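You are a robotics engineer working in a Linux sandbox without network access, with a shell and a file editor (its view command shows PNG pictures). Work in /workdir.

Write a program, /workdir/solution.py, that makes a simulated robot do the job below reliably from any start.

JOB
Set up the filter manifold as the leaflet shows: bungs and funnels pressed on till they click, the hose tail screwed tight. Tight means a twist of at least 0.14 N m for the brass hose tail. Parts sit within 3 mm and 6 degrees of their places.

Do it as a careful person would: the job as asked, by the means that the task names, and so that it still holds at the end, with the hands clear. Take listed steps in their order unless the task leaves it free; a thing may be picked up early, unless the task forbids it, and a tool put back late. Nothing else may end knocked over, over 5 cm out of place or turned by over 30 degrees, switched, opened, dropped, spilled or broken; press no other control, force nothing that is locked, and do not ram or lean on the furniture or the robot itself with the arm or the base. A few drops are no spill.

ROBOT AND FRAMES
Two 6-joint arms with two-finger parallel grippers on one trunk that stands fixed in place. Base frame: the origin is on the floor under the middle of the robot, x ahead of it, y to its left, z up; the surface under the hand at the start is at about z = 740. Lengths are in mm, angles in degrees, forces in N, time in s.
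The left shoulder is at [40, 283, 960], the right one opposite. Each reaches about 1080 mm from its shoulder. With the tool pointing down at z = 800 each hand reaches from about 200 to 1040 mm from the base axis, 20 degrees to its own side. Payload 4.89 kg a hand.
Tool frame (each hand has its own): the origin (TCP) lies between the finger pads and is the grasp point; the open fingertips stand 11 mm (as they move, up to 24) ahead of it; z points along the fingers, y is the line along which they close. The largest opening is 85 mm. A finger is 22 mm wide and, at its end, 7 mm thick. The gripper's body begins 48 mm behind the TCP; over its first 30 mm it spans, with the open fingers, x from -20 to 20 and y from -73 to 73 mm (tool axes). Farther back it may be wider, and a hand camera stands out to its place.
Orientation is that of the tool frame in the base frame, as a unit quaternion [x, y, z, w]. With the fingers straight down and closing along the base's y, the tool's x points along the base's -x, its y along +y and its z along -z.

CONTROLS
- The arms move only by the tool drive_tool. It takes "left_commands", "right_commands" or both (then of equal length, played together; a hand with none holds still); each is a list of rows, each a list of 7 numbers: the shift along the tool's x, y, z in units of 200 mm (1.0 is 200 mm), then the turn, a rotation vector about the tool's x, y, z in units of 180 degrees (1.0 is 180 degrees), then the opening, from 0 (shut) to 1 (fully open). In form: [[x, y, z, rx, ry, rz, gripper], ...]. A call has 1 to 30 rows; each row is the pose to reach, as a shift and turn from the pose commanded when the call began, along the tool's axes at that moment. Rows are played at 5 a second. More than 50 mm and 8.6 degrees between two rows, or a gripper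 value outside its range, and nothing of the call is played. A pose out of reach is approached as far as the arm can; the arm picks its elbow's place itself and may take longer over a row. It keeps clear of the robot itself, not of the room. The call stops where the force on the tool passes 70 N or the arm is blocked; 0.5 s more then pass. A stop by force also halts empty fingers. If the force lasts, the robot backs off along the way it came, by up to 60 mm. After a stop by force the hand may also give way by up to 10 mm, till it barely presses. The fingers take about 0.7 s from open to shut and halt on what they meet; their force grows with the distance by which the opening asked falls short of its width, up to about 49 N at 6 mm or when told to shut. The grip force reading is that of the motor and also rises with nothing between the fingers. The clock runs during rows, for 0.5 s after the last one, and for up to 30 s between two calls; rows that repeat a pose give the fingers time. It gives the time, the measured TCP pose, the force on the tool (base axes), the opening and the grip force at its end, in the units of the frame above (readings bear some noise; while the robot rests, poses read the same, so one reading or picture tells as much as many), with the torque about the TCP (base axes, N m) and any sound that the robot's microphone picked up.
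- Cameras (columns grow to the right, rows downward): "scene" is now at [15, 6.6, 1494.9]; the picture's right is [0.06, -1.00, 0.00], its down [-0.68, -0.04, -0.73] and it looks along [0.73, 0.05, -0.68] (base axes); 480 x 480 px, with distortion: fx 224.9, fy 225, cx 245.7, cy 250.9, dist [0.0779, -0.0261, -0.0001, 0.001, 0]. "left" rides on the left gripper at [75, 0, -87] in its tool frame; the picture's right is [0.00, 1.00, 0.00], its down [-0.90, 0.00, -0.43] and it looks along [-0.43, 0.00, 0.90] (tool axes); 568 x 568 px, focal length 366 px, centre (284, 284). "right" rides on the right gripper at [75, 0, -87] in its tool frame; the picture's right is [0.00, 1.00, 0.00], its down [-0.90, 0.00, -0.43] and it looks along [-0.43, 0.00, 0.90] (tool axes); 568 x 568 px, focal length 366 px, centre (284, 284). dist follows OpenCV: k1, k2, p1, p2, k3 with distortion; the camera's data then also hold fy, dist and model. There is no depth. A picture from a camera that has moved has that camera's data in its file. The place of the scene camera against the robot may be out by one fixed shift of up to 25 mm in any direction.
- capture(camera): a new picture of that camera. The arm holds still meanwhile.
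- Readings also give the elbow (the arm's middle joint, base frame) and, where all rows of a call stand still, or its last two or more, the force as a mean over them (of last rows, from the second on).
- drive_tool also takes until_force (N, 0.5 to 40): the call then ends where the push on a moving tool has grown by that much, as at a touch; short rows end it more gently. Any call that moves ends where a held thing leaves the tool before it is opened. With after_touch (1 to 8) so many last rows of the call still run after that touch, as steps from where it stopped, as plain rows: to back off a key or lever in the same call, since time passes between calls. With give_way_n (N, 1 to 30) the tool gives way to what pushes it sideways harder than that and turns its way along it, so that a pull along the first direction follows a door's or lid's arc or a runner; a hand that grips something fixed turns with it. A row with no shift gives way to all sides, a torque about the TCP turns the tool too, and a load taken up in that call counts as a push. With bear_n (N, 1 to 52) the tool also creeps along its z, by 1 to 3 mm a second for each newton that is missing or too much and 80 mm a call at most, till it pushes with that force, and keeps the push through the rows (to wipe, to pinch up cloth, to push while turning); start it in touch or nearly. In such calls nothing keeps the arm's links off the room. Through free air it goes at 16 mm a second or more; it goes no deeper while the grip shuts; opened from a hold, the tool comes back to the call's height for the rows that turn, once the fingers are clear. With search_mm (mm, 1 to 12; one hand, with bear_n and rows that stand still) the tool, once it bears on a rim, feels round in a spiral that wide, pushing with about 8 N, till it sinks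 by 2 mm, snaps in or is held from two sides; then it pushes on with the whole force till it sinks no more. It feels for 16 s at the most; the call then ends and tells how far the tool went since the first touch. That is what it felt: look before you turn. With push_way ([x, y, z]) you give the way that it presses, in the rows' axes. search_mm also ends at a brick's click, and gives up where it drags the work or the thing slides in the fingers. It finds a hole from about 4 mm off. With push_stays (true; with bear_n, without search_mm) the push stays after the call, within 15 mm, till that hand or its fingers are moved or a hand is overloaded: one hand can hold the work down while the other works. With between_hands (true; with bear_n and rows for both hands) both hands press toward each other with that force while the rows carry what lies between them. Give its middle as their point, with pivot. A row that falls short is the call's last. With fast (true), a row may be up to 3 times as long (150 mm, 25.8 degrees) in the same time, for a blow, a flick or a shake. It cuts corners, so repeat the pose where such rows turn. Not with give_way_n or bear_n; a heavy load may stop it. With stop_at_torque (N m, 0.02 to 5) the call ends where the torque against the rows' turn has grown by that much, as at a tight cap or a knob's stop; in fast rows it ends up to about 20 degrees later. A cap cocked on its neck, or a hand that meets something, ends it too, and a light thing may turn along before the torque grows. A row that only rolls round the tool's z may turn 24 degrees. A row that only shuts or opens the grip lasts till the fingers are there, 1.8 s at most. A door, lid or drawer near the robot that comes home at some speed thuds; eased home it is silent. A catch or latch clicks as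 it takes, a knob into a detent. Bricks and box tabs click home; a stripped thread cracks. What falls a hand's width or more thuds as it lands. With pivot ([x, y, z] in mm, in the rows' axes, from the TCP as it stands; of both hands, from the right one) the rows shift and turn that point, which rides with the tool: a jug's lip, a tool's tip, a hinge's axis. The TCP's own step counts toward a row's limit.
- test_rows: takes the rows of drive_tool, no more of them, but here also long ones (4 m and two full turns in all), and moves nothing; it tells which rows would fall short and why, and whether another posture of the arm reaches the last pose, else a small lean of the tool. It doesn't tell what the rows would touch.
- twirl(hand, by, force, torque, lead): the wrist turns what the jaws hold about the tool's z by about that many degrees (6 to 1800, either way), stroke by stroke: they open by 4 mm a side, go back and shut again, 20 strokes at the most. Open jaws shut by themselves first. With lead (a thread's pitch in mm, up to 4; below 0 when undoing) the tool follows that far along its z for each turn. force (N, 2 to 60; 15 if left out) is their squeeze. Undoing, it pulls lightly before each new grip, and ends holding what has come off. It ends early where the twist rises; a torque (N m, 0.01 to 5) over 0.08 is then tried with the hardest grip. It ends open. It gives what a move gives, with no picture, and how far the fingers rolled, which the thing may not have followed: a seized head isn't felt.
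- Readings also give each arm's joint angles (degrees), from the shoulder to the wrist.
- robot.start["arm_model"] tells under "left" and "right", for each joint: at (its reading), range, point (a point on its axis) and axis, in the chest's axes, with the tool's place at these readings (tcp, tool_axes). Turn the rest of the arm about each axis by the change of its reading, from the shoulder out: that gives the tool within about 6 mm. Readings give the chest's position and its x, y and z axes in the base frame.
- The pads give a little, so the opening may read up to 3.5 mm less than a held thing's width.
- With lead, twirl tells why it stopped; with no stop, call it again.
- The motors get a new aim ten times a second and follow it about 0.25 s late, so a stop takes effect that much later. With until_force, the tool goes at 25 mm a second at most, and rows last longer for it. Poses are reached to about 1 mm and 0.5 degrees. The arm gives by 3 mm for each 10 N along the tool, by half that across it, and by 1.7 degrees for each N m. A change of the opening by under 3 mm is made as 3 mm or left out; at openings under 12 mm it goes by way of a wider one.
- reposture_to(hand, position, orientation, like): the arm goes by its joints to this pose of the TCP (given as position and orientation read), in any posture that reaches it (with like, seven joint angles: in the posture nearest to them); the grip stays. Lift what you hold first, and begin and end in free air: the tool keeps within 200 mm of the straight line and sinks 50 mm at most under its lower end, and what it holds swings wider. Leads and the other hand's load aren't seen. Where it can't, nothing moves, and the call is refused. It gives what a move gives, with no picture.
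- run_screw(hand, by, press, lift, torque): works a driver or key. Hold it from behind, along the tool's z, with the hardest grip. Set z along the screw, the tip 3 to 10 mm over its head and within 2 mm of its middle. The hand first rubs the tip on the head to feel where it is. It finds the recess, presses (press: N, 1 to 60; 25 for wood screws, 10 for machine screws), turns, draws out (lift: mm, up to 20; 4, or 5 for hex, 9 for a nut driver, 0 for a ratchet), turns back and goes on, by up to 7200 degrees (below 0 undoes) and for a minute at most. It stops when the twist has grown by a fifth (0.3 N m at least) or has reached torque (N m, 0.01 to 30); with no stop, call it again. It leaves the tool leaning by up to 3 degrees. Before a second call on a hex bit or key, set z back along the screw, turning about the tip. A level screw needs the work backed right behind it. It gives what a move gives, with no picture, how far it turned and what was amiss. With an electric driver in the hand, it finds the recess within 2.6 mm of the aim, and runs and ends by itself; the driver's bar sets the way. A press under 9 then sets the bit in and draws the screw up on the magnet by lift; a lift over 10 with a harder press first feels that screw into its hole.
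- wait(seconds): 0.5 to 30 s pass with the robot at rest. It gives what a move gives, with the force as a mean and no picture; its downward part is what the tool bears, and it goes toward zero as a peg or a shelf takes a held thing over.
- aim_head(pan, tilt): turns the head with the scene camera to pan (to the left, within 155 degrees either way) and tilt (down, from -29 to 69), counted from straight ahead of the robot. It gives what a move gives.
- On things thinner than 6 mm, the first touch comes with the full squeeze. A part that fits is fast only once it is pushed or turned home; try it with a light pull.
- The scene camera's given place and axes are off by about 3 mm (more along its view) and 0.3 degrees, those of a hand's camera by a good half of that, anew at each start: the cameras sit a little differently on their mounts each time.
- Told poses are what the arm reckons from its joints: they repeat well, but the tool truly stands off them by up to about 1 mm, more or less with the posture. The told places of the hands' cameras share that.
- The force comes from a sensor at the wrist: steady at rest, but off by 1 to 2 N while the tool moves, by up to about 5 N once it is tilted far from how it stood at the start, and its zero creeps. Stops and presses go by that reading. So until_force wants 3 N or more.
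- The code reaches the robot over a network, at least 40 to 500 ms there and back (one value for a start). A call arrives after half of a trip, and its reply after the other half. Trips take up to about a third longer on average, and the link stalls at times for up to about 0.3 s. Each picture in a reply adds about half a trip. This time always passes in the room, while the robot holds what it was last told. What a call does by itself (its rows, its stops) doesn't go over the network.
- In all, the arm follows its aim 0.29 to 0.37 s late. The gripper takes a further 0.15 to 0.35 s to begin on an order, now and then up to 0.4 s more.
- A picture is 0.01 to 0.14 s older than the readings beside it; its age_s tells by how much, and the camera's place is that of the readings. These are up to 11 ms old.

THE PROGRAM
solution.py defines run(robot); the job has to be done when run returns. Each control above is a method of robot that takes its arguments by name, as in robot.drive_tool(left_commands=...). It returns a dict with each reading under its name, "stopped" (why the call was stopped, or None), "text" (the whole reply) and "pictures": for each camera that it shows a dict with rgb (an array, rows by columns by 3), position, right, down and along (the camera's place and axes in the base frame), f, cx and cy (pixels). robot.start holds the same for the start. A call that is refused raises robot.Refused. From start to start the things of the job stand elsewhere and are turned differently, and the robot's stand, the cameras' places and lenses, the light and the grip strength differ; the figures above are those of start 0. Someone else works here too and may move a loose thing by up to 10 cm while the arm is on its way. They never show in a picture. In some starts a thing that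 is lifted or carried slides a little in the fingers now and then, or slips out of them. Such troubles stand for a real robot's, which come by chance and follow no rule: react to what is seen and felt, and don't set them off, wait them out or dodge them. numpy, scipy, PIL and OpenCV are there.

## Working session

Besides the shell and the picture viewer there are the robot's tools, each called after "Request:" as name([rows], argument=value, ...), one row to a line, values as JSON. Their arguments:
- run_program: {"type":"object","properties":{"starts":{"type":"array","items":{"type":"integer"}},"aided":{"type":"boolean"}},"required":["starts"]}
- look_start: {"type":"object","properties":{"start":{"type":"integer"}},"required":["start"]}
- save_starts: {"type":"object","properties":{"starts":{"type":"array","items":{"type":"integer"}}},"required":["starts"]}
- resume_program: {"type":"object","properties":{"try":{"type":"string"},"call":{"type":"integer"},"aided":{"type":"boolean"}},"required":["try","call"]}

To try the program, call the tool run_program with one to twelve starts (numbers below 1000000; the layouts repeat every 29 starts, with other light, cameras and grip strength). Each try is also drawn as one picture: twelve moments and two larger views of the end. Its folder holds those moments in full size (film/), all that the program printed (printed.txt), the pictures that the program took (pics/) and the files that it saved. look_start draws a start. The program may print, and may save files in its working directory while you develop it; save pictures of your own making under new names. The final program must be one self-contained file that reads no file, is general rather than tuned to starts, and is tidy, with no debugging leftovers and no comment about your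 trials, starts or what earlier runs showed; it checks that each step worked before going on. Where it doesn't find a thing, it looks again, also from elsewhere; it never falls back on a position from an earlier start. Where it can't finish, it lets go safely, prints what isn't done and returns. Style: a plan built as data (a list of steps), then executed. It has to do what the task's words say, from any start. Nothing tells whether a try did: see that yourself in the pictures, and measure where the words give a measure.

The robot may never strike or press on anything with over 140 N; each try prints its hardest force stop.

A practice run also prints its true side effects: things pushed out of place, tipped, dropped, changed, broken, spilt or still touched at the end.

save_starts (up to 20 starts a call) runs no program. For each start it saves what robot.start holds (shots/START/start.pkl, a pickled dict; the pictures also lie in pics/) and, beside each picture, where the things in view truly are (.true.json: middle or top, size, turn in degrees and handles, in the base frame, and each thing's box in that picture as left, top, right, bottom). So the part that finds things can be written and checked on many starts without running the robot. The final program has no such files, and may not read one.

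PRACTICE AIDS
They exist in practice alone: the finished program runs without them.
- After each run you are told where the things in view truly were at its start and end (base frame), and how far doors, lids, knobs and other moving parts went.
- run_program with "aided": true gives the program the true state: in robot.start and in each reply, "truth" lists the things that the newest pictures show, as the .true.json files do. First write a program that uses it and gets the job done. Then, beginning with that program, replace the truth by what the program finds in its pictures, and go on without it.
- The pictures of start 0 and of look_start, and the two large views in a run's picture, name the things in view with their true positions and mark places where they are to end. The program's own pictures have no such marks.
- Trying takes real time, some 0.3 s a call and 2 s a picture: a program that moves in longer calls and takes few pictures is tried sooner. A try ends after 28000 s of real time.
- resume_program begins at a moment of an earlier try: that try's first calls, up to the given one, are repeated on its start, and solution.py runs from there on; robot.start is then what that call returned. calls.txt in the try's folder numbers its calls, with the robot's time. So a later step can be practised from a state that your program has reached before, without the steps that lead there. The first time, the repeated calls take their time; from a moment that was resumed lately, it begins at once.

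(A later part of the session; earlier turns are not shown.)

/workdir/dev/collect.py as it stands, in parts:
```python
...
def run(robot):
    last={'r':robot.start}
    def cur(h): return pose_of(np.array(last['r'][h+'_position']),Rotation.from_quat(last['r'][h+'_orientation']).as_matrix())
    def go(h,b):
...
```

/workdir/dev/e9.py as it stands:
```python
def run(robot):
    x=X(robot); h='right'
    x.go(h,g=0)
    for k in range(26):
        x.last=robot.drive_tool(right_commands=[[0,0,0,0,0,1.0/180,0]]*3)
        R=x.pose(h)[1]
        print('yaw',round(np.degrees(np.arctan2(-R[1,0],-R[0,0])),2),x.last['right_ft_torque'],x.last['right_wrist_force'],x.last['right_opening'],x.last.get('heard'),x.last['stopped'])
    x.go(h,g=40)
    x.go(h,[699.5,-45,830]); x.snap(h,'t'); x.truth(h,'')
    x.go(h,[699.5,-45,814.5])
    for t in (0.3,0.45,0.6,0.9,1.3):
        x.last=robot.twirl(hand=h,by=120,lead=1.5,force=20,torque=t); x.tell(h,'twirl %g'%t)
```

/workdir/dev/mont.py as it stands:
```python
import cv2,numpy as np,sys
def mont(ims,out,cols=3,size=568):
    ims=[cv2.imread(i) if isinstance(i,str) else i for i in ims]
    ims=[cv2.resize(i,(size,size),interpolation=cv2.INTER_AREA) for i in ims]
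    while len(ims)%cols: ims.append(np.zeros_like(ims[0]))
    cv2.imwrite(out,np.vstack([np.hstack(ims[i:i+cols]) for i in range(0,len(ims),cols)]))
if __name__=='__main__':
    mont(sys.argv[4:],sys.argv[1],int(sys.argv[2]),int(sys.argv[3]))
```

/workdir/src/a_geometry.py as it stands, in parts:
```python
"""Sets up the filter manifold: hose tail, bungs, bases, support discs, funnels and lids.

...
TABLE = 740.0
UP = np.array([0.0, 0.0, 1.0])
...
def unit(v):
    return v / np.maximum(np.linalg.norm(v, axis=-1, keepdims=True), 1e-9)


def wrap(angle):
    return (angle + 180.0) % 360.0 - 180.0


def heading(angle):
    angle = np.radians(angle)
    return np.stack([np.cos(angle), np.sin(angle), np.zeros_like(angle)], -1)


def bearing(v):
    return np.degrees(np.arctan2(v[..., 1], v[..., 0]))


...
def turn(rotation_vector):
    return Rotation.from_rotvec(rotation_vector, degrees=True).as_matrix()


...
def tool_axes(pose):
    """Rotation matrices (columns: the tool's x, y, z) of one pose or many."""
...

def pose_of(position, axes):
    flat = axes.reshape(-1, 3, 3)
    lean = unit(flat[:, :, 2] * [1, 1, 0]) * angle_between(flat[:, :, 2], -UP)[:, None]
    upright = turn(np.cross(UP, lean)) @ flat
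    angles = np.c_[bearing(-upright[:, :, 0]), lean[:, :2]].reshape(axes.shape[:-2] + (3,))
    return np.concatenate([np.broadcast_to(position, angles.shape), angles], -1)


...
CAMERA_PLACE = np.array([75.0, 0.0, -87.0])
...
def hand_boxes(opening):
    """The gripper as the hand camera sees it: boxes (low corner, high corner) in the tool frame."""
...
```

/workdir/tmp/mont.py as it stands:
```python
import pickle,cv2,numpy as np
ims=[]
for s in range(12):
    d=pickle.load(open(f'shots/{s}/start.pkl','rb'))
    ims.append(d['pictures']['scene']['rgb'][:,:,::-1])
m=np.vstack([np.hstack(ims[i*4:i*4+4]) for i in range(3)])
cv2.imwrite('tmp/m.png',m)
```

Request:
run_program(starts=[36,39,41,42,44,47,49,50,51,55], aided=true)

```text
start 36: the program ran to its end; ended at 60 s after 31 calls; force stops 0; side effects: none; picture: runs/014_start36/film.png
truly, at the start (base frame, mm): steel manifold middle [854.0, 117.0, 779.0], turned -90.0 degrees; blue filter base middle [679.0, 283.0, 765.0], turned -151.0 degrees; white support disc middle [840.0, 453.0, 776.0], turned -102.0 degrees; funnel lid middle [850.0, -207.0, 753.0], turned -155.0 degrees; blue filter base middle [685.0, 436.0, 765.0], turned -113.0 degrees; white support disc middle [913.0, 438.0, 776.0], turned -102.0 degrees; funnel lid middle [740.0, -31.0, 753.0], turned 163.0 degrees; blue filter base middle [755.0, 531.0, 765.0], turned -177.0 degrees; white support disc middle [987.0, 423.0, 776.0], turned -102.0 degrees; funnel lid middle [745.0, -134.0, 753.0], turned 65.0 degrees; red bung middle [687.0, 189.0, 753.0], turned 30.0 degrees; amber funnel middle [687.0, 65.0, 767.0], turned -163.0 degrees; red bung middle [1002.0, 154.0, 753.0], turned -37.0 degrees; amber funnel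 middle [981.0, -139.0, 767.0], turned 41.0 degrees; red bung middle [747.0, 207.0, 753.0], turned -9.0 degrees; amber funnel middle [786.0, -331.0, 767.0], turned -164.0 degrees
truly, at the end (base frame, mm): steel manifold middle [854.0, 117.0, 779.0], turned -90.0 degrees; blue filter base middle [679.0, 283.0, 765.0], turned -151.0 degrees; white support disc middle [840.0, 453.0, 776.0], turned -102.0 degrees; funnel lid middle [850.0, -207.0, 753.0], turned -155.0 degrees; blue filter base middle [685.0, 436.0, 765.0], turned -113.0 degrees; white support disc middle [913.0, 438.0, 776.0], turned -102.0 degrees; funnel lid middle [740.0, -31.0, 753.0], turned 163.0 degrees; blue filter base middle [755.0, 531.0, 765.0], turned -177.0 degrees; white support disc middle [987.0, 423.0, 776.0], turned -102.0 degrees; funnel lid middle [745.0, -134.0, 753.0], turned 65.0 degrees; red bung middle [687.0, 189.0, 753.0], turned 30.0 degrees; amber funnel middle [687.0, 65.0, 767.0], turned -163.0 degrees; red bung middle [1002.0, 154.0, 753.0], turned -37.0 degrees; amber funnel middle [981.0, -139.0, 767.0], turned 41.0 degrees; red bung middle [747.0, 207.0, 753.0], turned -9.0 degrees; amber funnel middle [786.0, -331.0, 767.0], turned -164.0 degrees

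start 39: the program ran to its end; ended at 61 s after 31 calls; force stops 0; side effects: none; picture: runs/014_start39/film.png
truly, at the start (base frame, mm): steel manifold middle [888.0, 85.0, 779.0], turned -91.0 degrees; blue filter base middle [838.0, 501.0, 765.0], turned 38.0 degrees; white support disc middle [715.0, 395.0, 776.0], turned -90.0 degrees; funnel lid middle [695.0, -290.0, 753.0], turned -12.0 degrees; blue filter base middle [599.0, 112.0, 765.0], turned -158.0 degrees; white support disc middle [790.0, 395.0, 776.0], turned -90.0 degrees; funnel lid middle [604.0, -258.0, 753.0], turned -15.0 degrees; blue filter base middle [618.0, 347.0, 765.0], turned -118.0 degrees; white support disc middle [865.0, 395.0, 776.0], turned -90.0 degrees; funnel lid middle [947.0, -272.0, 753.0], turned 168.0 degrees; red bung middle [657.0, 28.0, 753.0], turned -50.0 degrees; amber funnel middle [772.0, -93.0, 767.0], turned 63.0 degrees; red bung middle [599.0, -19.0, 753.0], turned 180.0 degrees; amber funnel middle [666.0, -101.0, 767.0], turned -169.0 degrees; red bung middle [719.0, 179.0, 753.0], turned 120.0 degrees; amber funnel middle [693.0, -197.0, 767.0], turned -10.0 degrees
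truly, at the end (base frame, mm): steel manifold middle [888.0, 85.0, 779.0], turned -91.0 degrees; blue filter base middle [838.0, 501.0, 765.0], turned 38.0 degrees; white support disc middle [715.0, 395.0, 776.0], turned -90.0 degrees; funnel lid middle [695.0, -290.0, 753.0], turned -12.0 degrees; blue filter base middle [599.0, 112.0, 765.0], turned -158.0 degrees; white support disc middle [790.0, 395.0, 776.0], turned -90.0 degrees; funnel lid middle [604.0, -258.0, 753.0], turned -15.0 degrees; blue filter base middle [618.0, 347.0, 765.0], turned -118.0 degrees; white support disc middle [865.0, 395.0, 776.0], turned -90.0 degrees; funnel lid middle [947.0, -272.0, 753.0], turned 168.0 degrees; red bung middle [657.0, 28.0, 753.0], turned -50.0 degrees; amber funnel middle [772.0, -93.0, 767.0], turned 63.0 degrees; red bung middle [599.0, -19.0, 753.0], turned 180.0 degrees; amber funnel middle [666.0, -101.0, 767.0], turned -169.0 degrees; red bung middle [719.0, 179.0, 753.0], turned 120.0 degrees; amber funnel middle [693.0, -197.0, 767.0], turned -10.0 degrees

start 41: the program ran to its end; ended at 56 s after 31 calls; force stops 0; side effects: none; picture: runs/014_start41/film.png
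truly, at the start (base frame, mm): steel manifold middle [779.0, 14.0, 779.0], turned 90.0 degrees; blue filter base middle [1037.0, 293.0, 765.0], turned -106.0 degrees; white support disc middle [715.0, 345.0, 776.0], turned -90.0 degrees; funnel lid middle [662.0, -344.0, 753.0], turned 97.0 degrees; blue filter base middle [686.0, 459.0, 765.0], turned 27.0 degrees; white support disc middle [790.0, 345.0, 776.0], turned -90.0 degrees; funnel lid middle [914.0, -120.0, 753.0], turned 3.0 degrees; blue filter base middle [946.0, 162.0, 765.0], turned -83.0 degrees; white support disc middle [865.0, 345.0, 776.0], turned -90.0 degrees; funnel lid middle [837.0, -238.0, 753.0], turned 13.0 degrees; red bung middle [652.0, 161.0, 753.0], turned -13.0 degrees; amber funnel middle [613.0, -196.0, 767.0], turned 147.0 degrees; red bung middle [600.0, 288.0, 753.0], turned 83.0 degrees; amber funnel middle [999.0, -321.0, 767.0], turned -133.0 degrees; red bung middle [585.0, 189.0, 753.0], turned -41.0 degrees; amber funnel middle [820.0, -348.0, 767.0], turned 167.0 degrees
truly, at the end (base frame, mm): steel manifold middle [779.0, 14.0, 779.0], turned 90.0 degrees; blue filter base middle [1037.0, 293.0, 765.0], turned -106.0 degrees; white support disc middle [715.0, 345.0, 776.0], turned -90.0 degrees; funnel lid middle [662.0, -344.0, 753.0], turned 97.0 degrees; blue filter base middle [686.0, 459.0, 765.0], turned 27.0 degrees; white support disc middle [790.0, 345.0, 776.0], turned -90.0 degrees; funnel lid middle [914.0, -120.0, 753.0], turned 3.0 degrees; blue filter base middle [946.0, 162.0, 765.0], turned -83.0 degrees; white support disc middle [865.0, 345.0, 776.0], turned -90.0 degrees; funnel lid middle [837.0, -238.0, 753.0], turned 13.0 degrees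; red bung middle [652.0, 161.0, 753.0], turned -13.0 degrees; amber funnel middle [613.0, -196.0, 767.0], turned 147.0 degrees; red bung middle [600.0, 288.0, 753.0], turned 83.0 degrees; amber funnel middle [999.0, -321.0, 767.0], turned -133.0 degrees; red bung middle [585.0, 189.0, 753.0], turned -41.0 degrees; amber funnel middle [820.0, -348.0, 767.0], turned 167.0 degrees

start 42: the program ran to its end; ended at 54 s after 31 calls; force stops 0; side effects: none; picture: runs/014_start42/film.png
truly, at the start (base frame, mm): steel manifold middle [850.0, 172.0, 779.0], turned -90.0 degrees; blue filter base middle [648.0, 253.0, 765.0], turned 86.0 degrees; white support disc middle [775.0, 491.0, 776.0], turned -88.0 degrees; funnel lid middle [828.0, -254.0, 753.0], turned 162.0 degrees; blue filter base middle [928.0, 578.0, 765.0], turned 157.0 degrees; white support disc middle [850.0, 493.0, 776.0], turned -88.0 degrees; funnel lid middle [955.0, 22.0, 753.0], turned -93.0 degrees; blue filter base middle [697.0, 604.0, 765.0], turned 50.0 degrees; white support disc middle [925.0, 495.0, 776.0], turned -88.0 degrees; funnel lid middle [662.0, -271.0, 753.0], turned -180.0 degrees; red bung middle [719.0, 177.0, 753.0], turned 55.0 degrees; amber funnel middle [706.0, -111.0, 767.0], turned -140.0 degrees; red bung middle [735.0, 320.0, 753.0], turned -86.0 degrees; amber funnel middle [713.0, 46.0, 767.0], turned 155.0 degrees; red bung middle [950.0, 195.0, 753.0], turned 99.0 degrees; amber funnel middle [913.0, -90.0, 767.0], turned -152.0 degrees
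truly, at the end (base frame, mm): steel manifold middle [850.0, 172.0, 779.0], turned -90.0 degrees; blue filter base middle [648.0, 253.0, 765.0], turned 86.0 degrees; white support disc middle [775.0, 491.0, 776.0], turned -88.0 degrees; funnel lid middle [828.0, -254.0, 753.0], turned 162.0 degrees; blue filter base middle [928.0, 578.0, 765.0], turned 157.0 degrees; white support disc middle [850.0, 493.0, 776.0], turned -88.0 degrees; funnel lid middle [955.0, 22.0, 753.0], turned -93.0 degrees; blue filter base middle [697.0, 604.0, 765.0], turned 50.0 degrees; white support disc middle [925.0, 495.0, 776.0], turned -88.0 degrees; funnel lid middle [662.0, -271.0, 753.0], turned -180.0 degrees; red bung middle [719.0, 177.0, 753.0], turned 55.0 degrees; amber funnel middle [706.0, -111.0, 767.0], turned -140.0 degrees; red bung middle [735.0, 320.0, 753.0], turned -86.0 degrees; amber funnel middle [713.0, 46.0, 767.0], turned 155.0 degrees; red bung middle [950.0, 195.0, 753.0], turned 99.0 degrees; amber funnel middle [913.0, -90.0, 767.0], turned -152.0 degrees

start 44: the program ran to its end; ended at 58 s after 31 calls; force stops 0; side effects: none; picture: runs/014_start44/film.png
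truly, at the start (base frame, mm): steel manifold middle [743.0, 68.0, 779.0], turned 99.0 degrees; blue filter base middle [517.0, 350.0, 765.0], turned 43.0 degrees; white support disc middle [615.0, 445.0, 776.0], turned -90.0 degrees; funnel lid middle [679.0, -193.0, 753.0], turned -73.0 degrees; blue filter base middle [541.0, 499.0, 765.0], turned 96.0 degrees; white support disc middle [690.0, 445.0, 776.0], turned -90.0 degrees; funnel lid middle [886.0, -249.0, 753.0], turned 24.0 degrees; blue filter base middle [853.0, 470.0, 765.0], turned 112.0 degrees; white support disc middle [765.0, 445.0, 776.0], turned -90.0 degrees; funnel lid middle [613.0, -312.0, 753.0], turned 147.0 degrees; red bung middle [612.0, 202.0, 753.0], turned 162.0 degrees; amber funnel middle [533.0, 70.0, 767.0], turned 78.0 degrees; red bung middle [531.0, 234.0, 753.0], turned -30.0 degrees; amber funnel middle [780.0, -194.0, 767.0], turned -47.0 degrees; red bung middle [516.0, 154.0, 753.0], turned 146.0 degrees; amber funnel middle [527.0, -69.0, 767.0], turned 94.0 degrees
truly, at the end (base frame, mm): steel manifold middle [743.0, 68.0, 779.0], turned 99.0 degrees; blue filter base middle [517.0, 350.0, 765.0], turned 43.0 degrees; white support disc middle [615.0, 445.0, 776.0], turned -90.0 degrees; funnel lid middle [679.0, -193.0, 753.0], turned -73.0 degrees; blue filter base middle [541.0, 499.0, 765.0], turned 96.0 degrees; white support disc middle [690.0, 445.0, 776.0], turned -90.0 degrees; funnel lid middle [886.0, -249.0, 753.0], turned 24.0 degrees; blue filter base middle [853.0, 470.0, 765.0], turned 112.0 degrees; white support disc middle [765.0, 445.0, 776.0], turned -90.0 degrees; funnel lid middle [613.0, -312.0, 753.0], turned 147.0 degrees; red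 bung middle [612.0, 202.0, 753.0], turned 162.0 degrees; amber funnel middle [533.0, 70.0, 767.0], turned 78.0 degrees; red bung middle [531.0, 234.0, 753.0], turned -30.0 degrees; amber funnel middle [780.0, -194.0, 767.0], turned -47.0 degrees; red bung middle [516.0, 154.0, 753.0], turned 146.0 degrees; amber funnel middle [527.0, -69.0, 767.0], turned 94.0 degrees

start 47: the program ran to its end; ended at 52 s after 31 calls; force stops 0; side effects: none; picture: runs/014_start47/film.png
truly, at the start (base frame, mm): steel manifold middle [808.0, 137.0, 779.0], turned -106.0 degrees; blue filter base middle [556.0, 449.0, 765.0], turned 153.0 degrees; white support disc middle [665.0, 495.0, 776.0], turned -90.0 degrees; funnel lid middle [731.0, -147.0, 753.0], turned -49.0 degrees; blue filter base middle [556.0, 177.0, 765.0], turned -122.0 degrees; white support disc middle [740.0, 495.0, 776.0], turned -90.0 degrees; funnel lid middle [639.0, -24.0, 753.0], turned -107.0 degrees; blue filter base middle [963.0, 485.0, 765.0], turned 95.0 degrees; white support disc middle [815.0, 495.0, 776.0], turned -90.0 degrees; funnel lid middle [637.0, -226.0, 753.0], turned -80.0 degrees; red bung middle [583.0, 282.0, 753.0], turned -155.0 degrees; amber funnel middle [621.0, 94.0, 767.0], turned 175.0 degrees; red bung middle [651.0, 270.0, 753.0], turned -150.0 degrees; amber funnel middle [573.0, -139.0, 767.0], turned -174.0 degrees; red bung middle [635.0, 203.0, 753.0], turned -46.0 degrees; amber funnel middle [880.0, -239.0, 767.0], turned -174.0 degrees
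truly, at the end (base frame, mm): steel manifold middle [808.0, 137.0, 779.0], turned -106.0 degrees; blue filter base middle [556.0, 449.0, 765.0], turned 153.0 degrees; white support disc middle [665.0, 495.0, 776.0], turned -90.0 degrees; funnel lid middle [731.0, -147.0, 753.0], turned -49.0 degrees; blue filter base middle [556.0, 177.0, 765.0], turned -122.0 degrees; white support disc middle [740.0, 495.0, 776.0], turned -90.0 degrees; funnel lid middle [639.0, -24.0, 753.0], turned -107.0 degrees; blue filter base middle [963.0, 485.0, 765.0], turned 95.0 degrees; white support disc middle [815.0, 495.0, 776.0], turned -90.0 degrees; funnel lid middle [637.0, -226.0, 753.0], turned -80.0 degrees; red bung middle [583.0, 282.0, 753.0], turned -155.0 degrees; amber funnel middle [621.0, 94.0, 767.0], turned 175.0 degrees; red bung middle [651.0, 270.0, 753.0], turned -150.0 degrees; amber funnel middle [573.0, -139.0, 767.0], turned -174.0 degrees; red bung middle [635.0, 203.0, 753.0], turned -46.0 degrees; amber funnel middle [880.0, -239.0, 767.0], turned -174.0 degrees

start 49: the program ran to its end; ended at 53 s after 31 calls; force stops 0; side effects: none; picture: runs/014_start49/film.png
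truly, at the start (base frame, mm): steel manifold middle [736.0, 231.0, 779.0], turned -89.0 degrees; blue filter base middle [575.0, 407.0, 765.0], turned -99.0 degrees; white support disc middle [684.0, 545.0, 776.0], turned -94.0 degrees; funnel lid middle [671.0, -204.0, 753.0], turned -151.0 degrees; blue filter base middle [730.0, 642.0, 765.0], turned -164.0 degrees; white support disc middle [759.0, 540.0, 776.0], turned -94.0 degrees; funnel lid middle [795.0, -168.0, 753.0], turned 131.0 degrees; blue filter base middle [852.0, 331.0, 765.0], turned -111.0 degrees; white support disc middle [834.0, 535.0, 776.0], turned -94.0 degrees; funnel lid middle [691.0, -80.0, 753.0], turned 30.0 degrees; red bung middle [631.0, 188.0, 753.0], turned 109.0 degrees; amber funnel middle [889.0, 220.0, 767.0], turned -114.0 degrees; red bung middle [877.0, 135.0, 753.0], turned -126.0 degrees; amber funnel middle [615.0, 30.0, 767.0], turned 141.0 degrees; red bung middle [554.0, 313.0, 753.0], turned -30.0 degrees; amber funnel middle [937.0, -40.0, 767.0], turned 14.0 degrees
truly, at the end (base frame, mm): steel manifold middle [736.0, 231.0, 779.0], turned -89.0 degrees; blue filter base middle [575.0, 407.0, 765.0], turned -99.0 degrees; white support disc middle [684.0, 545.0, 776.0], turned -94.0 degrees; funnel lid middle [671.0, -204.0, 753.0], turned -151.0 degrees; blue filter base middle [730.0, 642.0, 765.0], turned -164.0 degrees; white support disc middle [759.0, 540.0, 776.0], turned -94.0 degrees; funnel lid middle [795.0, -168.0, 753.0], turned 131.0 degrees; blue filter base middle [852.0, 331.0, 765.0], turned -111.0 degrees; white support disc middle [834.0, 535.0, 776.0], turned -94.0 degrees; funnel lid middle [691.0, -80.0, 753.0], turned 30.0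 degrees; red bung middle [631.0, 188.0, 753.0], turned 109.0 degrees; amber funnel middle [889.0, 220.0, 767.0], turned -114.0 degrees; red bung middle [877.0, 135.0, 753.0], turned -126.0 degrees; amber funnel middle [615.0, 30.0, 767.0], turned 141.0 degrees; red bung middle [554.0, 313.0, 753.0], turned -30.0 degrees; amber funnel middle [937.0, -40.0, 767.0], turned 14.0 degrees

start 50: the program ran to its end; ended at 54 s after 31 calls; force stops 0; side effects: none; picture: runs/014_start50/film.png
truly, at the start (base frame, mm): steel manifold middle [727.0, 188.0, 779.0], turned -88.0 degrees; blue filter base middle [681.0, 612.0, 765.0], turned 158.0 degrees; white support disc middle [677.0, 496.0, 776.0], turned -90.0 degrees; funnel lid middle [566.0, 41.0, 753.0], turned -46.0 degrees; blue filter base middle [564.0, 448.0, 765.0], turned -113.0 degrees; white support disc middle [752.0, 497.0, 776.0], turned -90.0 degrees; funnel lid middle [830.0, -204.0, 753.0], turned -24.0 degrees; blue filter base middle [803.0, 594.0, 765.0], turned 83.0 degrees; white support disc middle [827.0, 497.0, 776.0], turned -90.0 degrees; funnel lid middle [621.0, -173.0, 753.0], turned -98.0 degrees; red bung middle [585.0, 145.0, 753.0], turned -77.0 degrees; amber funnel middle [670.0, -60.0, 767.0], turned -163.0 degrees; red bung middle [606.0, 254.0, 753.0], turned -48.0 degrees; amber funnel middle [860.0, -17.0, 767.0], turned 143.0 degrees; red bung middle [876.0, 69.0, 753.0], turned -69.0 degrees; amber funnel middle [855.0, 169.0, 767.0], turned -150.0 degrees
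truly, at the end (base frame, mm): steel manifold middle [727.0, 188.0, 779.0], turned -88.0 degrees; blue filter base middle [681.0, 612.0, 765.0], turned 158.0 degrees; white support disc middle [677.0, 496.0, 776.0], turned -90.0 degrees; funnel lid middle [566.0, 41.0, 753.0], turned -46.0 degrees; blue filter base middle [564.0, 448.0, 765.0], turned -113.0 degrees; white support disc middle [752.0, 497.0, 776.0], turned -90.0 degrees; funnel lid middle [830.0, -204.0, 753.0], turned -24.0 degrees; blue filter base middle [803.0, 594.0, 765.0], turned 83.0 degrees; white support disc middle [827.0, 497.0, 776.0], turned -90.0 degrees; funnel lid middle [621.0, -173.0, 753.0], turned -98.0 degrees; red bung middle [585.0, 145.0, 753.0], turned -77.0 degrees; amber funnel middle [670.0, -60.0, 767.0], turned -163.0 degrees; red bung middle [606.0, 254.0, 753.0], turned -48.0 degrees; amber funnel middle [860.0, -17.0, 767.0], turned 143.0 degrees; red bung middle [876.0, 69.0, 753.0], turned -69.0 degrees; amber funnel middle [855.0, 169.0, 767.0], turned -150.0 degrees

start 51: the program ran to its end; ended at 51 s after 31 calls; force stops 0; side effects: none; picture: runs/014_start51/film.png
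truly, at the start (base frame, mm): steel manifold middle [694.0, 141.0, 779.0], turned -87.0 degrees; blue filter base middle [516.0, 325.0, 765.0], turned -30.0 degrees; white support disc middle [615.0, 495.0, 776.0], turned -90.0 degrees; funnel lid middle [567.0, 142.0, 753.0], turned -127.0 degrees; blue filter base middle [687.0, 607.0, 765.0], turned 94.0 degrees; white support disc middle [690.0, 495.0, 776.0], turned -90.0 degrees; funnel lid middle [654.0, -271.0, 753.0], turned 174.0 degrees; blue filter base middle [852.0, 365.0, 765.0], turned -30.0 degrees; white support disc middle [765.0, 495.0, 776.0], turned -90.0 degrees; funnel lid middle [850.0, -213.0, 753.0], turned 110.0 degrees; red bung middle [919.0, 508.0, 753.0], turned 29.0 degrees; amber funnel middle [877.0, -119.0, 767.0], turned 144.0 degrees; red bung middle [503.0, 405.0, 753.0], turned 133.0 degrees; amber funnel middle [662.0, -116.0, 767.0], turned 147.0 degrees; red bung middle [555.0, -68.0, 753.0], turned 153.0 degrees; amber funnel middle [849.0, 99.0, 767.0], turned 153.0 degrees
truly, at the end (base frame, mm): steel manifold middle [694.0, 141.0, 779.0], turned -87.0 degrees; blue filter base middle [516.0, 325.0, 765.0], turned -30.0 degrees; white support disc middle [615.0, 495.0, 776.0], turned -90.0 degrees; funnel lid middle [567.0, 142.0, 753.0], turned -127.0 degrees; blue filter base middle [687.0, 607.0, 765.0], turned 94.0 degrees; white support disc middle [690.0, 495.0, 776.0], turned -90.0 degrees; funnel lid middle [654.0, -271.0, 753.0], turned 174.0 degrees; blue filter base middle [852.0, 365.0, 765.0], turned -30.0 degrees; white support disc middle [765.0, 495.0, 776.0], turned -90.0 degrees; funnel lid middle [850.0, -213.0, 753.0], turned 110.0 degrees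; red bung middle [919.0, 508.0, 753.0], turned 29.0 degrees; amber funnel middle [877.0, -119.0, 767.0], turned 144.0 degrees; red bung middle [503.0, 405.0, 753.0], turned 133.0 degrees; amber funnel middle [662.0, -116.0, 767.0], turned 147.0 degrees; red bung middle [555.0, -68.0, 753.0], turned 153.0 degrees; amber funnel middle [849.0, 99.0, 767.0], turned 153.0 degrees

start 55: the program ran to its end; ended at 52 s after 31 calls; force stops 0; side effects: none; picture: runs/014_start55/film.png
truly, at the start (base frame, mm): steel manifold middle [747.0, 85.0, 779.0], turned -103.0 degrees; blue filter base middle [789.0, 494.0, 765.0], turned -75.0 degrees; white support disc middle [615.0, 395.0, 776.0], turned -90.0 degrees; funnel lid middle [501.0, -99.0, 753.0], turned -7.0 degrees; blue filter base middle [661.0, 491.0, 765.0], turned -93.0 degrees; white support disc middle [690.0, 395.0, 776.0], turned -90.0 degrees; funnel lid middle [661.0, -213.0, 753.0], turned 76.0 degrees; blue filter base middle [500.0, 180.0, 765.0], turned 165.0 degrees; white support disc middle [765.0, 395.0, 776.0], turned -90.0 degrees; funnel lid middle [798.0, -244.0, 753.0], turned 59.0 degrees; red bung middle [607.0, 188.0, 753.0], turned -161.0 degrees; amber funnel middle [592.0, -72.0, 767.0], turned -81.0 degrees; red bung middle [504.0, 258.0, 753.0], turned 104.0 degrees; amber funnel middle [595.0, -393.0, 767.0], turned 82.0 degrees; red bung middle [553.0, -208.0, 753.0], turned 83.0 degrees; amber funnel middle [858.0, -365.0, 767.0], turned -86.0 degrees
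truly, at the end (base frame, mm): steel manifold middle [747.0, 85.0, 779.0], turned -103.0 degrees; blue filter base middle [789.0, 494.0, 765.0], turned -75.0 degrees; white support disc middle [615.0, 395.0, 776.0], turned -90.0 degrees; funnel lid middle [501.0, -99.0, 753.0], turned -7.0 degrees; blue filter base middle [661.0, 491.0, 765.0], turned -93.0 degrees; white support disc middle [690.0, 395.0, 776.0], turned -90.0 degrees; funnel lid middle [661.0, -213.0, 753.0], turned 76.0 degrees; blue filter base middle [500.0, 180.0, 765.0], turned 165.0 degrees; white support disc middle [765.0, 395.0, 776.0], turned -90.0 degrees; funnel lid middle [798.0, -244.0, 753.0], turned 59.0 degrees; red bung middle [607.0, 188.0, 753.0], turned -161.0 degrees; amber funnel middle [592.0, -72.0, 767.0], turned -81.0 degrees; red bung middle [504.0, 258.0, 753.0], turned 104.0 degrees; amber funnel middle [595.0, -393.0, 767.0], turned 82.0 degrees; red bung middle [553.0, -208.0, 753.0], turned 83.0 degrees; amber funnel middle [858.0, -365.0, 767.0], turned -86.0 degrees
```

```bash
cd /workdir; cat > src/b_shapes.py <<'E'


# ---------------------------------------------------------------- shapes

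@dataclass(frozen=True)
class Round:
    """A solid of revolution about its own z, which starts at its foot."""
    outline: tuple        # (height, radius) from the foot up
    rings: tuple = ()     # further circles that show as edges
    nut: float = 0.0      # hexagonal up to this height, with corners on the x axis

    @property
    def length(self):
        return self.outline[-1][0]

    @property
    def bound(self):
        return np.hypot(self.length / 2, max(r for _, r in self.outline)), np.array([0, 0, self.length / 2])

    def radius(self, height):
        heights, radii = np.array(self.outline, float).T
        return np.interp(height, heights + 1e-4 * np.arange(len(heights)), radii)

    def holds(self, q):
        off_axis = np.hypot(q[..., 0], q[..., 1])
        if self.nut:
            off_flat = np.radians(bearing(q) % 60.0 - 30.0)
            off_axis = np.where(q[..., 2] < self.nut, off_axis * np.cos(off_flat) / np.cos(np.pi / 6), off_axis)
        return (q[..., 2] > 0.05) & (q[..., 2] < self.length - 0.05) & (off_axis < self.radius(q[..., 2]) - 0.1)

    def edges(self, eye, spacing):
        """Points and tangents of the circles and of the outline seen from the eye."""
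        found = []
        for height, radius in self.outline + self.rings:
            if self.nut and height <= self.nut and radius == self.outline[0][1]:
                corners = radius * heading(np.arange(0.0, 361.0, 60.0)) + height * UP
                found += [segment(a, b, spacing) for a, b in zip(corners, corners[1:])]
                found += [segment(a, a + self.nut * UP, spacing) for a in corners[1:] if height == 0]
            else:
                out = heading(np.linspace(0, 360, max(8, int(2 * np.pi * radius / spacing)), endpoint=False))
                found.append((radius * out + height * UP, np.cross(UP, out)))
        for (h0, r0), (h1, r1) in zip(self.outline, self.outline[1:]):
            if h1 - h0 > 2 and h1 > self.nut:
                grazing = (r0 + (r1 - r0) / (h1 - h0) * (eye[2] - h0)) / max(np.hypot(eye[0], eye[1]), 1e-3)
                if abs(grazing) < 1:
                    for out in heading(bearing(eye) + np.degrees(np.arccos(grazing)) * np.array([-1, 1])):
                        found.append(segment(r0 * out + h0 * UP, r1 * out + h1 * UP, spacing))
        return found

    def hulls(self):
        """Convex pieces that make up the solid."""
        pieces = []
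        for (h0, r0), (h1, r1) in zip(self.outline, self.outline[1:]):
            if h1 > h0:
                out = heading(np.arange(0.0, 360.0, 60.0 if h1 <= self.nut else 15.0))
                pieces.append(np.vstack([r0 * out + h0 * UP, r1 * out + h1 * UP]))
        return pieces

    def distance(self, q):
        off_axis, nearest = np.hypot(q[..., 0], q[..., 1]), np.inf
        for (h0, r0), (h1, r1) in zip(self.outline, self.outline[1:]):
            if h1 > h0:
                wide = off_axis - np.interp(q[..., 2], (h0, h1), (r0, r1))
                high = np.abs(q[..., 2] - (h0 + h1) / 2) - (h1 - h0) / 2
                nearest = np.minimum(nearest, np.hypot(np.maximum(wide, 0), np.maximum(high, 0))
                                     + np.minimum(np.maximum(wide, high), 0))
        return nearest


@dataclass(frozen=True)
class Box:
    """A box that stands on the origin of its own frame."""
    size: tuple

    @property
    def bound(self):
        return np.linalg.norm(self.size) / 2, UP * self.size[2] / 2

    def holds(self, q):
        return np.all(np.abs(q - self.bound[1]) < np.array(self.size) / 2 - 0.1, -1)

    def edges(self, eye, spacing):
        corners = self.hulls()[0]
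        return [segment(corners[i], corners[i | bit], spacing) for i in range(8) for bit in (1, 2, 4) if not i & bit]

    def hulls(self):
        return [(np.array(list(np.ndindex(2, 2, 2))) - [0.5, 0.5, 0.0]) * self.size]

    def distance(self, q):
        over = np.abs(q - self.bound[1]) - np.array(self.size) / 2
        return np.linalg.norm(np.maximum(over, 0), axis=-1) + np.minimum(over.max(-1), 0)


def segment(a, b, spacing):
    count = max(1, int(np.linalg.norm(b - a) / spacing))
    share = (np.arange(count)[:, None] + 1.0) / (count + 1)
    return a + share * (b - a), np.tile(unit(b - a), (count, 1))


@dataclass(eq=False)
class Body:
    """A shape at a place. The columns of axes are the shape's own x, y and z."""
    shape: object
    origin: np.ndarray
    axes: np.ndarray = field(default_factory=lambda: np.eye(3))

    @property
    def axis(self):
        return self.axes[:, 2]

    @property
    def middle(self):
        return self.to_world(self.shape.bound[1])

    def to_world(self, q):
        return q @ self.axes.T + self.origin

    def to_own(self, p):
        return (p - self.origin) @ self.axes

    def moved(self, shift, rotation=np.eye(3), pivot=np.zeros(3)):
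        return Body(self.shape, pivot + rotation @ (self.origin - pivot) + shift, rotation @ self.axes)

    def in_tool(self, pose):
        return self.moved(-pose[:3]).moved(0.0, tool_axes(pose).T)

    def from_tool(self, pose):
        return self.moved(pose[:3], tool_axes(pose))

    def hides(self, points, eye):
        """Which of the points lie behind this body as seen from the eye."""
        reach = self.shape.bound[0]
        way = unit(eye - points)
        nearest = np.sum((self.middle - points) * way, -1)
        passing = np.linalg.norm(points + nearest[:, None] * way - self.middle, axis=-1)
        close = np.flatnonzero((passing < reach) & (nearest > -reach))
        steps = np.maximum(nearest[close, None] - reach, 0.6) + np.linspace(0, 2 * reach, 70)
        hidden = np.zeros(len(points), bool)
        hidden[close] = self.shape.holds(self.to_own(points[close, None] + steps[..., None] * way[close, None])).any(1)
        return hidden


# ---------------------------------------------------------------- the parts

@dataclass(frozen=True)
class Kind:
    name: str
    shape: Round
    colour: str
    rests: tuple          # elevations of its axis in which it can lie on the table
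    seat: float           # height of its foot over the table when fitted


TAIL = Kind("hose tail", Round(((0, 12.7), (14, 12.7), (14, 4.8), (40, 4.8)), ((40, 2.6),), nut=14),
            "amber", (90, 0), 48)
BUNG = Kind("bung", Round(((0, 13.5), (12, 14), (12, 18), (26, 18)), ((26, 5.8),)), "red", (90, -90, 18), 66)
BASE = Kind("filter base", Round(((0, 4.5), (24, 4.5), (24, 11.5), (31, 26), (42, 26), (42, 21), (50, 21)),
                                 ((50, 6.8),)), "blue", (90, -90, 35, 0), 68)
DISC = Kind("support disc", Round(((0, 6), (6, 6), (6, 21), (11, 21))), "white", (90, -90, 68), 112)
FUNNEL = Kind("funnel", Round(((0, 25.5), (68, 28)), ((68, 25), (0, 22))), "amber", (90, -90, 2), 110)
LID = Kind("lid", Round(((0, 24.5), (7, 24.5), (7, 28.5), (10, 28.5), (10, 8), (26, 8))), "white", (90, -52), 171)
KINDS = (TAIL, BUNG, BASE, DISC, FUNNEL, LID)

CUP = Round(((51, 18.3), (78, 18.3)), ((78, 14.0),))
CUP_PLACES = (-105.0, 0.0, 105.0)
STUD_PLACE = 185.0
TUBE = Round(((0, 16.5), (312, 16.5)))
END_BLOCK, FOOT, STUD = Box((26, 40, 48)), Box((26, 120, 8)), Round(((0, 4.5), (10, 4.5)))
RACK = Box((220, 110, 25))
RACK_SEAT = 31.0


def resting(shape, place, elevation, azimuth, floor=TABLE):
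    """The shape at rest on the floor, its middle over the place and its axis raised by the elevation."""
    axes = turn(azimuth * UP) @ turn([0, 90.0 - elevation, 0])
    body = Body(shape, np.zeros(3), axes)
    lowest = min(body.to_world(piece)[:, 2].min() for piece in shape.hulls())
    if shape.nut and abs(elevation) < 45:
        lowest *= np.cos(np.pi / 6)
    return body.moved(np.array([place[0] - body.middle[0], place[1] - body.middle[1], floor - lowest]))


def manifold_bodies(frame):
    """The pieces of the manifold whose middle cup stands over the frame's origin, x toward the stud."""
    def piece(shape, u, z=0.0, axes=np.eye(3)):
        return Body(shape, frame.to_world(np.array([u, 0.0, z])), frame.axes @ axes)

    cup = Round(((0, 12.0), (9, 18.3), (36, 18.3)), ((36, 14.0),))
    return ([piece(cup, u, 42.0) for u in CUP_PLACES] + [piece(TUBE, -140.0, 27.0, turn([0, 90, 0]))]
            + [piece(shape, u) for u in (-153.0, STUD_PLACE) for shape in (END_BLOCK, FOOT)]
            + [piece(STUD, STUD_PLACE, 48.0)])
E
cat > src/c_vision.py <<'E'


# ---------------------------------------------------------------- pictures

class Picture:
    """A hand camera's picture with its geometry; mount corrects the camera's told place."""

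    def __init__(self, data, pose, opening, mount):
        self.told_origin = np.asarray(data["position"], float)
        self.told_axes = np.stack([data[name] for name in ("right", "down", "along")], 1)
        self.remount(mount)
        self.focal, self.centre = data["f"], np.array([data["cx"], data["cy"]]) - 0.5
        self.rgb = np.ascontiguousarray(data["rgb"])
        if "dist" in data:
            lens = np.array([[data["f"], 0, self.centre[0]], [0, data["fy"], self.centre[1]], [0, 0, 1]])
            plain = lens.copy()
            plain[1, 1] = data["f"]
            self.rgb = cv2.undistort(self.rgb, lens, np.asarray(data["dist"], float), None, plain)
        self.size = np.array(self.rgb.shape[1::-1])
        self.smooth = cv2.GaussianBlur(self.rgb.astype(np.float32), (0, 0), 0.7)
        self.slopes = [cv2.Sobel(self.smooth, -1, i, 1 - i, scale=1 / 8) for i in (1, 0)]
        self.pose = pose.copy()
        self.hand = [Body(Box(tuple(high - low)), np.append((low + high)[:2] / 2, low[2])).from_tool(pose)
                     for low, high in hand_boxes(opening)]
        self.clear = ~self.cover(self.hand, 3)

    def remount(self, mount):
        self.origin = self.told_origin + self.told_axes @ mount[:3]
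        self.axes = self.told_axes @ turn(mount[3:])

    def project(self, points):
        q = (points - self.origin) @ self.axes
        return self.centre + self.focal * q[..., :2] / np.maximum(q[..., 2:], 8.0)

    def at_height(self, pixel, height):
        ray = self.axes @ np.append((np.asarray(pixel) - self.centre) / self.focal, 1.0)
        return self.origin + ray * (height - self.origin[2]) / min(ray[2], -0.05)

    def scale(self, point):
        """Pixels to the millimetre at a point."""
        return self.focal / max((point - self.origin) @ self.axes[:, 2], 8.0)

    def frames(self, pixels, border=2):
        return np.all((pixels > border) & (pixels < self.size - 1 - border), -1)

    def shows(self, points):
        """Which points lie in the picture and clear of the fingers."""
        pixels = self.project(points)
        column, row = np.moveaxis(np.clip(pixels.round(), 0, self.size - 1).astype(int), -1, 0)
        return self.frames(pixels) & self.clear[row, column]

    def cover(self, bodies, grow=0, window=None):
        """The mask of the pixels that the bodies cover; window is (left, top, width, height)."""
        left, top, width, height = window or (0, 0, *self.size)
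        mask = np.zeros((height, width), np.uint8)
        for body in bodies:
            for piece in body.shape.hulls():
                corners = np.clip(self.project(body.to_world(piece)) - (left, top), -2e4, 2e4)
                cv2.fillConvexPoly(mask, cv2.convexHull((corners * 16).astype(np.int32)), 1, shift=4)
        return grown(mask, grow) if grow else mask > 0

    def plan_view(self, height, centre, half_size, step):
        """The picture laid flat on a level plane: colours, which cells are seen, and the cells' places."""
        ticks = np.arange(-half_size, half_size + step / 2, step)
        places = np.stack(np.broadcast_arrays(centre[0] + ticks, centre[1] + ticks[:, None], height), -1)
        return sample(self.smooth, self.project(places)), self.shows(places), places

    def coloured(self, colour):
        hue, saturation, value = cv2.split(cv2.cvtColor(self.smooth / 255, cv2.COLOR_RGB2HSV))
        middle, spread, least = {"red": (2, 16, 0.45), "amber": (42, 22, 0.36), "blue": (217, 20, 0.48)}[colour]
        return (np.abs(wrap(hue - middle)) < spread) & (saturation > least) & (value > 0.12) & self.clear


def sample(image, pixels):
    return cv2.remap(image, pixels.astype(np.float32), None, cv2.INTER_LINEAR, borderMode=cv2.BORDER_REPLICATE)


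def grown(mask, by):
    return cv2.dilate(mask.astype(np.uint8), cv2.getStructuringElement(cv2.MORPH_ELLIPSE, (2 * by + 1,) * 2)) > 0


# ---------------------------------------------------------------- fitting shapes to edges

@dataclass
class Fit:
    change: np.ndarray        # shift and rotation vector about the pivot
    pivot: np.ndarray
    support: float            # share of the visible outline that lies on edges
    count: int                # visible outline points
    weight: np.ndarray        # what the picture tells about the change (inverse covariance)

    def applied(self, body):
        return body.moved(self.change[:3], turn(self.change[3:]), self.pivot)


def freedoms(shifts=(), turns=()):
    """Columns: the ways a fit may move a body, each as long as its expected error."""
    return np.array([np.append(v, np.zeros(3)) for v in shifts] + [np.append(np.zeros(3), v) for v in turns]).T


def on_table(spread, swing=0.0):
    return freedoms(spread * np.eye(3)[:2], [swing * UP] if swing else [])


def visible_edges(picture, bodies, others):
    """Points on the bodies' edges that the picture shows, with their pixels and normals there."""
    points, tangents = [], []
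    for body in bodies:
        spacing = max(4.0 / picture.scale(body.middle), 1.3)
        for q, way in body.shape.edges(body.to_own(picture.origin), spacing):
            points.append(body.to_world(q))
            tangents.append(way @ body.axes.T)
    points, tangents = np.vstack(points), np.vstack(tangents)
    keep = np.flatnonzero(picture.frames(picture.project(points), 4))
    for body in [*bodies, *others, *picture.hand]:
        keep = keep[~body.hides(points[keep], picture.origin)]
    points, pixels = points[keep], picture.project(points[keep])
    along = unit(picture.project(points + 0.1 * tangents[keep]) - pixels)
    return points, pixels, along[:, ::-1] * [1, -1]


def edge_peaks(picture, pixels, normals, reach):
    """Offsets along the normals at which the picture has edges, and how sure each is (0 to 1)."""
    offsets = np.arange(-reach - 1.0, reach + 1.1, 0.5)
    spots = pixels[:, None] + offsets[:, None] * normals[:, None]
    gx, gy = (sample(slope, spots) for slope in picture.slopes)
    nx, ny = normals[:, 0, None, None], normals[:, 1, None, None]
    strength = np.linalg.norm(gx * nx + gy * ny, axis=-1) - 0.7 * np.linalg.norm(gx * ny - gy * nx, axis=-1)
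    strength = np.maximum(strength, 0).astype(np.float32)
    strongest = cv2.dilate(strength, np.ones((1, 13), np.uint8))[:, 1:-1]
    before, here, after = strength[:, :-2], strength[:, 1:-1], strength[:, 2:]
    peak = (here > before) & (here >= after) & (here > 0.35 * strongest)
    places = offsets[1:-1] + 0.25 * (after - before) / np.maximum(2 * here - before - after, 1e-3) * peak
    sure = peak * here ** 2 / (here ** 2 + 5.0 ** 2)
    best = np.argsort(-sure, 1)[:, :7]
    return np.take_along_axis(places, best, 1), np.take_along_axis(sure, best, 1)


def fit(picture, bodies, free, others=(), search=4.0, pivot=None):
    """Moves the bodies together, within their freedoms, until their edges lie on the picture's."""
    pivot = bodies[0].middle if pivot is None else pivot
    result = Fit(np.zeros(6), pivot, 0.0, 0, np.zeros((6, 6)))
    amounts = np.zeros(free.shape[1])
    wide = float(np.clip(search * picture.scale(pivot), 3.0, 24.0))
    for reach, widths in ((wide, (2.0, 1.5, 1.5)), (5.0, (2.0, 1.5, 1.2, 1.0)), (3.0, (1.0, 0.8, 0.7, 0.7))):
        points, pixels, normals = visible_edges(picture, [result.applied(b) for b in bodies], others)
        if len(points) < 12:
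            return Fit(np.zeros(6), pivot, 0.0, len(points), np.zeros((6, 6)))
        places, sure = edge_peaks(picture, pixels, normals, round(reach))
        push = np.stack([np.sum((picture.project(points + 0.1 * way) - pixels) * normals, 1) / 0.1
                         for way in np.eye(3)], 1)
        effect = np.c_[push, np.radians(np.cross(points - pivot - result.change[:3], push))]
        rates = effect @ free
        step = coarse_step(rates, places, sure, reach) if reach == wide else np.zeros(len(amounts))
        for width in widths:
            misses = places - (rates @ step)[:, None]
            belief = sure * np.exp(-0.5 * (misses / width) ** 2)
            total = belief.sum(1)
            trust = total / (total + 0.15) / (3 * width) ** 2
            wanted = (belief * places).sum(1) / np.maximum(total, 1e-9)
            step = np.linalg.solve(rates.T * trust @ rates + np.eye(len(step)), rates.T * trust @ wanted - amounts)
        amounts = amounts + step
        result = Fit(free @ amounts, pivot, float(belief.max(1).mean()), len(points), effect.T * trust @ effect)
    return result


def coarse_step(rates, places, sure, reach):
    """The best step of a grid over the first two freedoms, which are shifts."""
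    ticks = np.arange(-reach, reach + 0.1, 1.5)
    grid = np.stack(np.meshgrid(ticks, ticks), -1).reshape(-1, 2)
    grid = grid[np.linalg.norm(grid, axis=1) < reach + 0.1] / np.maximum(np.abs(rates[:, :2]).max(0), 1e-6)
    offsets = np.arange(-2 * reach, 2 * reach + 0.6, 0.5)
    worth = (sure[..., None] * np.exp(-0.5 * ((places[..., None] - offsets) / 1.3) ** 2)).max(1)
    cells = np.clip(np.rint(2 * (rates[:, :2] @ grid.T + 2 * reach)).astype(int), 0, len(offsets) - 1)
    scores = np.take_along_axis(worth, cells, 1).mean(0) - 0.01 * np.sum(grid ** 2, 1)
    return np.append(grid[np.argmax(scores)], np.zeros(rates.shape[1] - 2))
E
cat > dev/lib.py <<'E'
import sys,pickle,glob,time,os
import numpy as np
np.set_printoptions(suppress=True,linewidth=200,precision=2)
SRC=''.join(open(f).read() for f in sorted(glob.glob('/workdir/src/*.py')))
exec(compile(SRC,'SRC','exec'))
sys.path.insert(0,'/workdir/dev')
from mont import mont
CAMAX=np.array([[0,1,0],[-.9035,0,-.4285],[-.4285,0,.9035]]).T
def topic(d,opening=85,read=None,hand=None):
    A=np.stack([d[k] for k in('right','down','along')],1)
    if read and hand+'_position' in read:
        pose=pose_of(np.array(read[hand+'_position']),Rotation.from_quat(read[hand+'_orientation']).as_matrix());opening=read[hand+'_opening']
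    else:
        R=A@CAMAX.T;pose=pose_of(d['position']-R@CAMERA_PLACE,R)
    return Picture(d,pose,opening,np.zeros(6))
def load(run):
    V=pickle.load(open(run+'/views.pkl','rb'))
    for v in V: v['P']=topic(v['pic'],85,v['read'],v['hand'])
    return V
RUNS=sorted(glob.glob('/workdir/runs/01[34]_start*'))
def alltruth(V):
    T={}
    for v in V:
        for t in v['truth'] or []: T[(t['name'],tuple(np.round(np.array(t['centre'])/8)))]=t
    L=[]
    for t in T.values():
        if not any(u['name']==t['name'] and np.linalg.norm(np.subtract(u['centre'],t['centre']))<5 for u in L): L.append(t)
    return L
KN={'brass':TAIL,'bung':BUNG,'base':BASE,'disc':DISC,'amber':FUNNEL,'lid':LID}
def tbody(t):
    k=[v for n,v in KN.items() if n in t['name']]
    if not k:
        R=turn(t['yaw']*UP);return None,Body(None,np.array([*t['centre'][:2],TABLE])-R[:,0]*18.5,R)
    k=k[0]
    if t['tilt']>45: return k,resting(k.shape,t['centre'],90-t['tilt'],t['yaw']+(180 if k is FUNNEL else -90))
    return k,Body(k.shape,np.array(t['centre'])-UP*k.shape.length/2)
def draw(P,bodies,others=(),z=1,col=(0,255,0),im=None):
    if im is None: im=cv2.resize(P.rgb[:,:,::-1],None,fx=z,fy=z,interpolation=cv2.INTER_CUBIC)
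    if bodies:
        for p in visible_edges(P,bodies,others)[1]:
            x,y=((p+.5)*z-.5).round().astype(int);cv2.circle(im,(x,y),0 if z<3 else 1,col,-1)
    return im
def crop(P,im,body,z,half=None):
    c=(P.project(body.middle)+.5)*z;h=int(half or body.shape.bound[0]*P.scale(body.middle)*z*1.3)
    return cv2.getRectSubPix(im,(2*h,2*h),(float(c[0]),float(c[1])))
E
cat > dev/t1.py <<'E'
from lib import *
ims=[]
for run in RUNS[6:9]:
    V=load(run);T=alltruth(V);fr=[tbody(t)[1] for t in T if 'manif' in t['name']][0]
    for v in V[4:7:2]:
        P=v['P'];t0=time.time();f=fit(P,manifold_bodies(fr),freedoms(3*np.eye(3),[2*UP]),search=6,pivot=fr.origin+60*UP)
        print(f.change,f.support,f.count,time.time()-t0)
        im=draw(P,manifold_bodies(f.applied(fr)),z=2)
        e=cv2.Canny(cv2.resize(P.clear.astype(np.uint8)*255,None,fx=2,fy=2),50,100)>0;im[e]=(255,0,255)
        ims.append(im)
mont(ims[:2]+ims[4:6],'/workdir/tmp/m.png',2,950)
E
cd dev; python t1.py
```

```text
[-0.46 -2.23 -0.39  0.    0.    0.64] 0.37396294312384637 643 0.04774808883666992
[-1.65 -2.2   0.1   0.    0.    0.57] 0.332939842728337 597 0.04282402992248535
[ 3.13 -1.68  1.39  0.    0.    0.44] 0.36544907006785193 566 0.04028940200805664
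[-2.06 -0.22  0.83  0.    0.    0.32] 0.38488405839966894 606 0.04269742965698242
[ 1.06  0.68 -2.06  0.    0.    0.31] 0.3389191097393266 646 0.043448686599731445
[ 2.62  1.5  -1.9   0.    0.    0.26] 0.37242530242701344 620 0.04559659957885742
```

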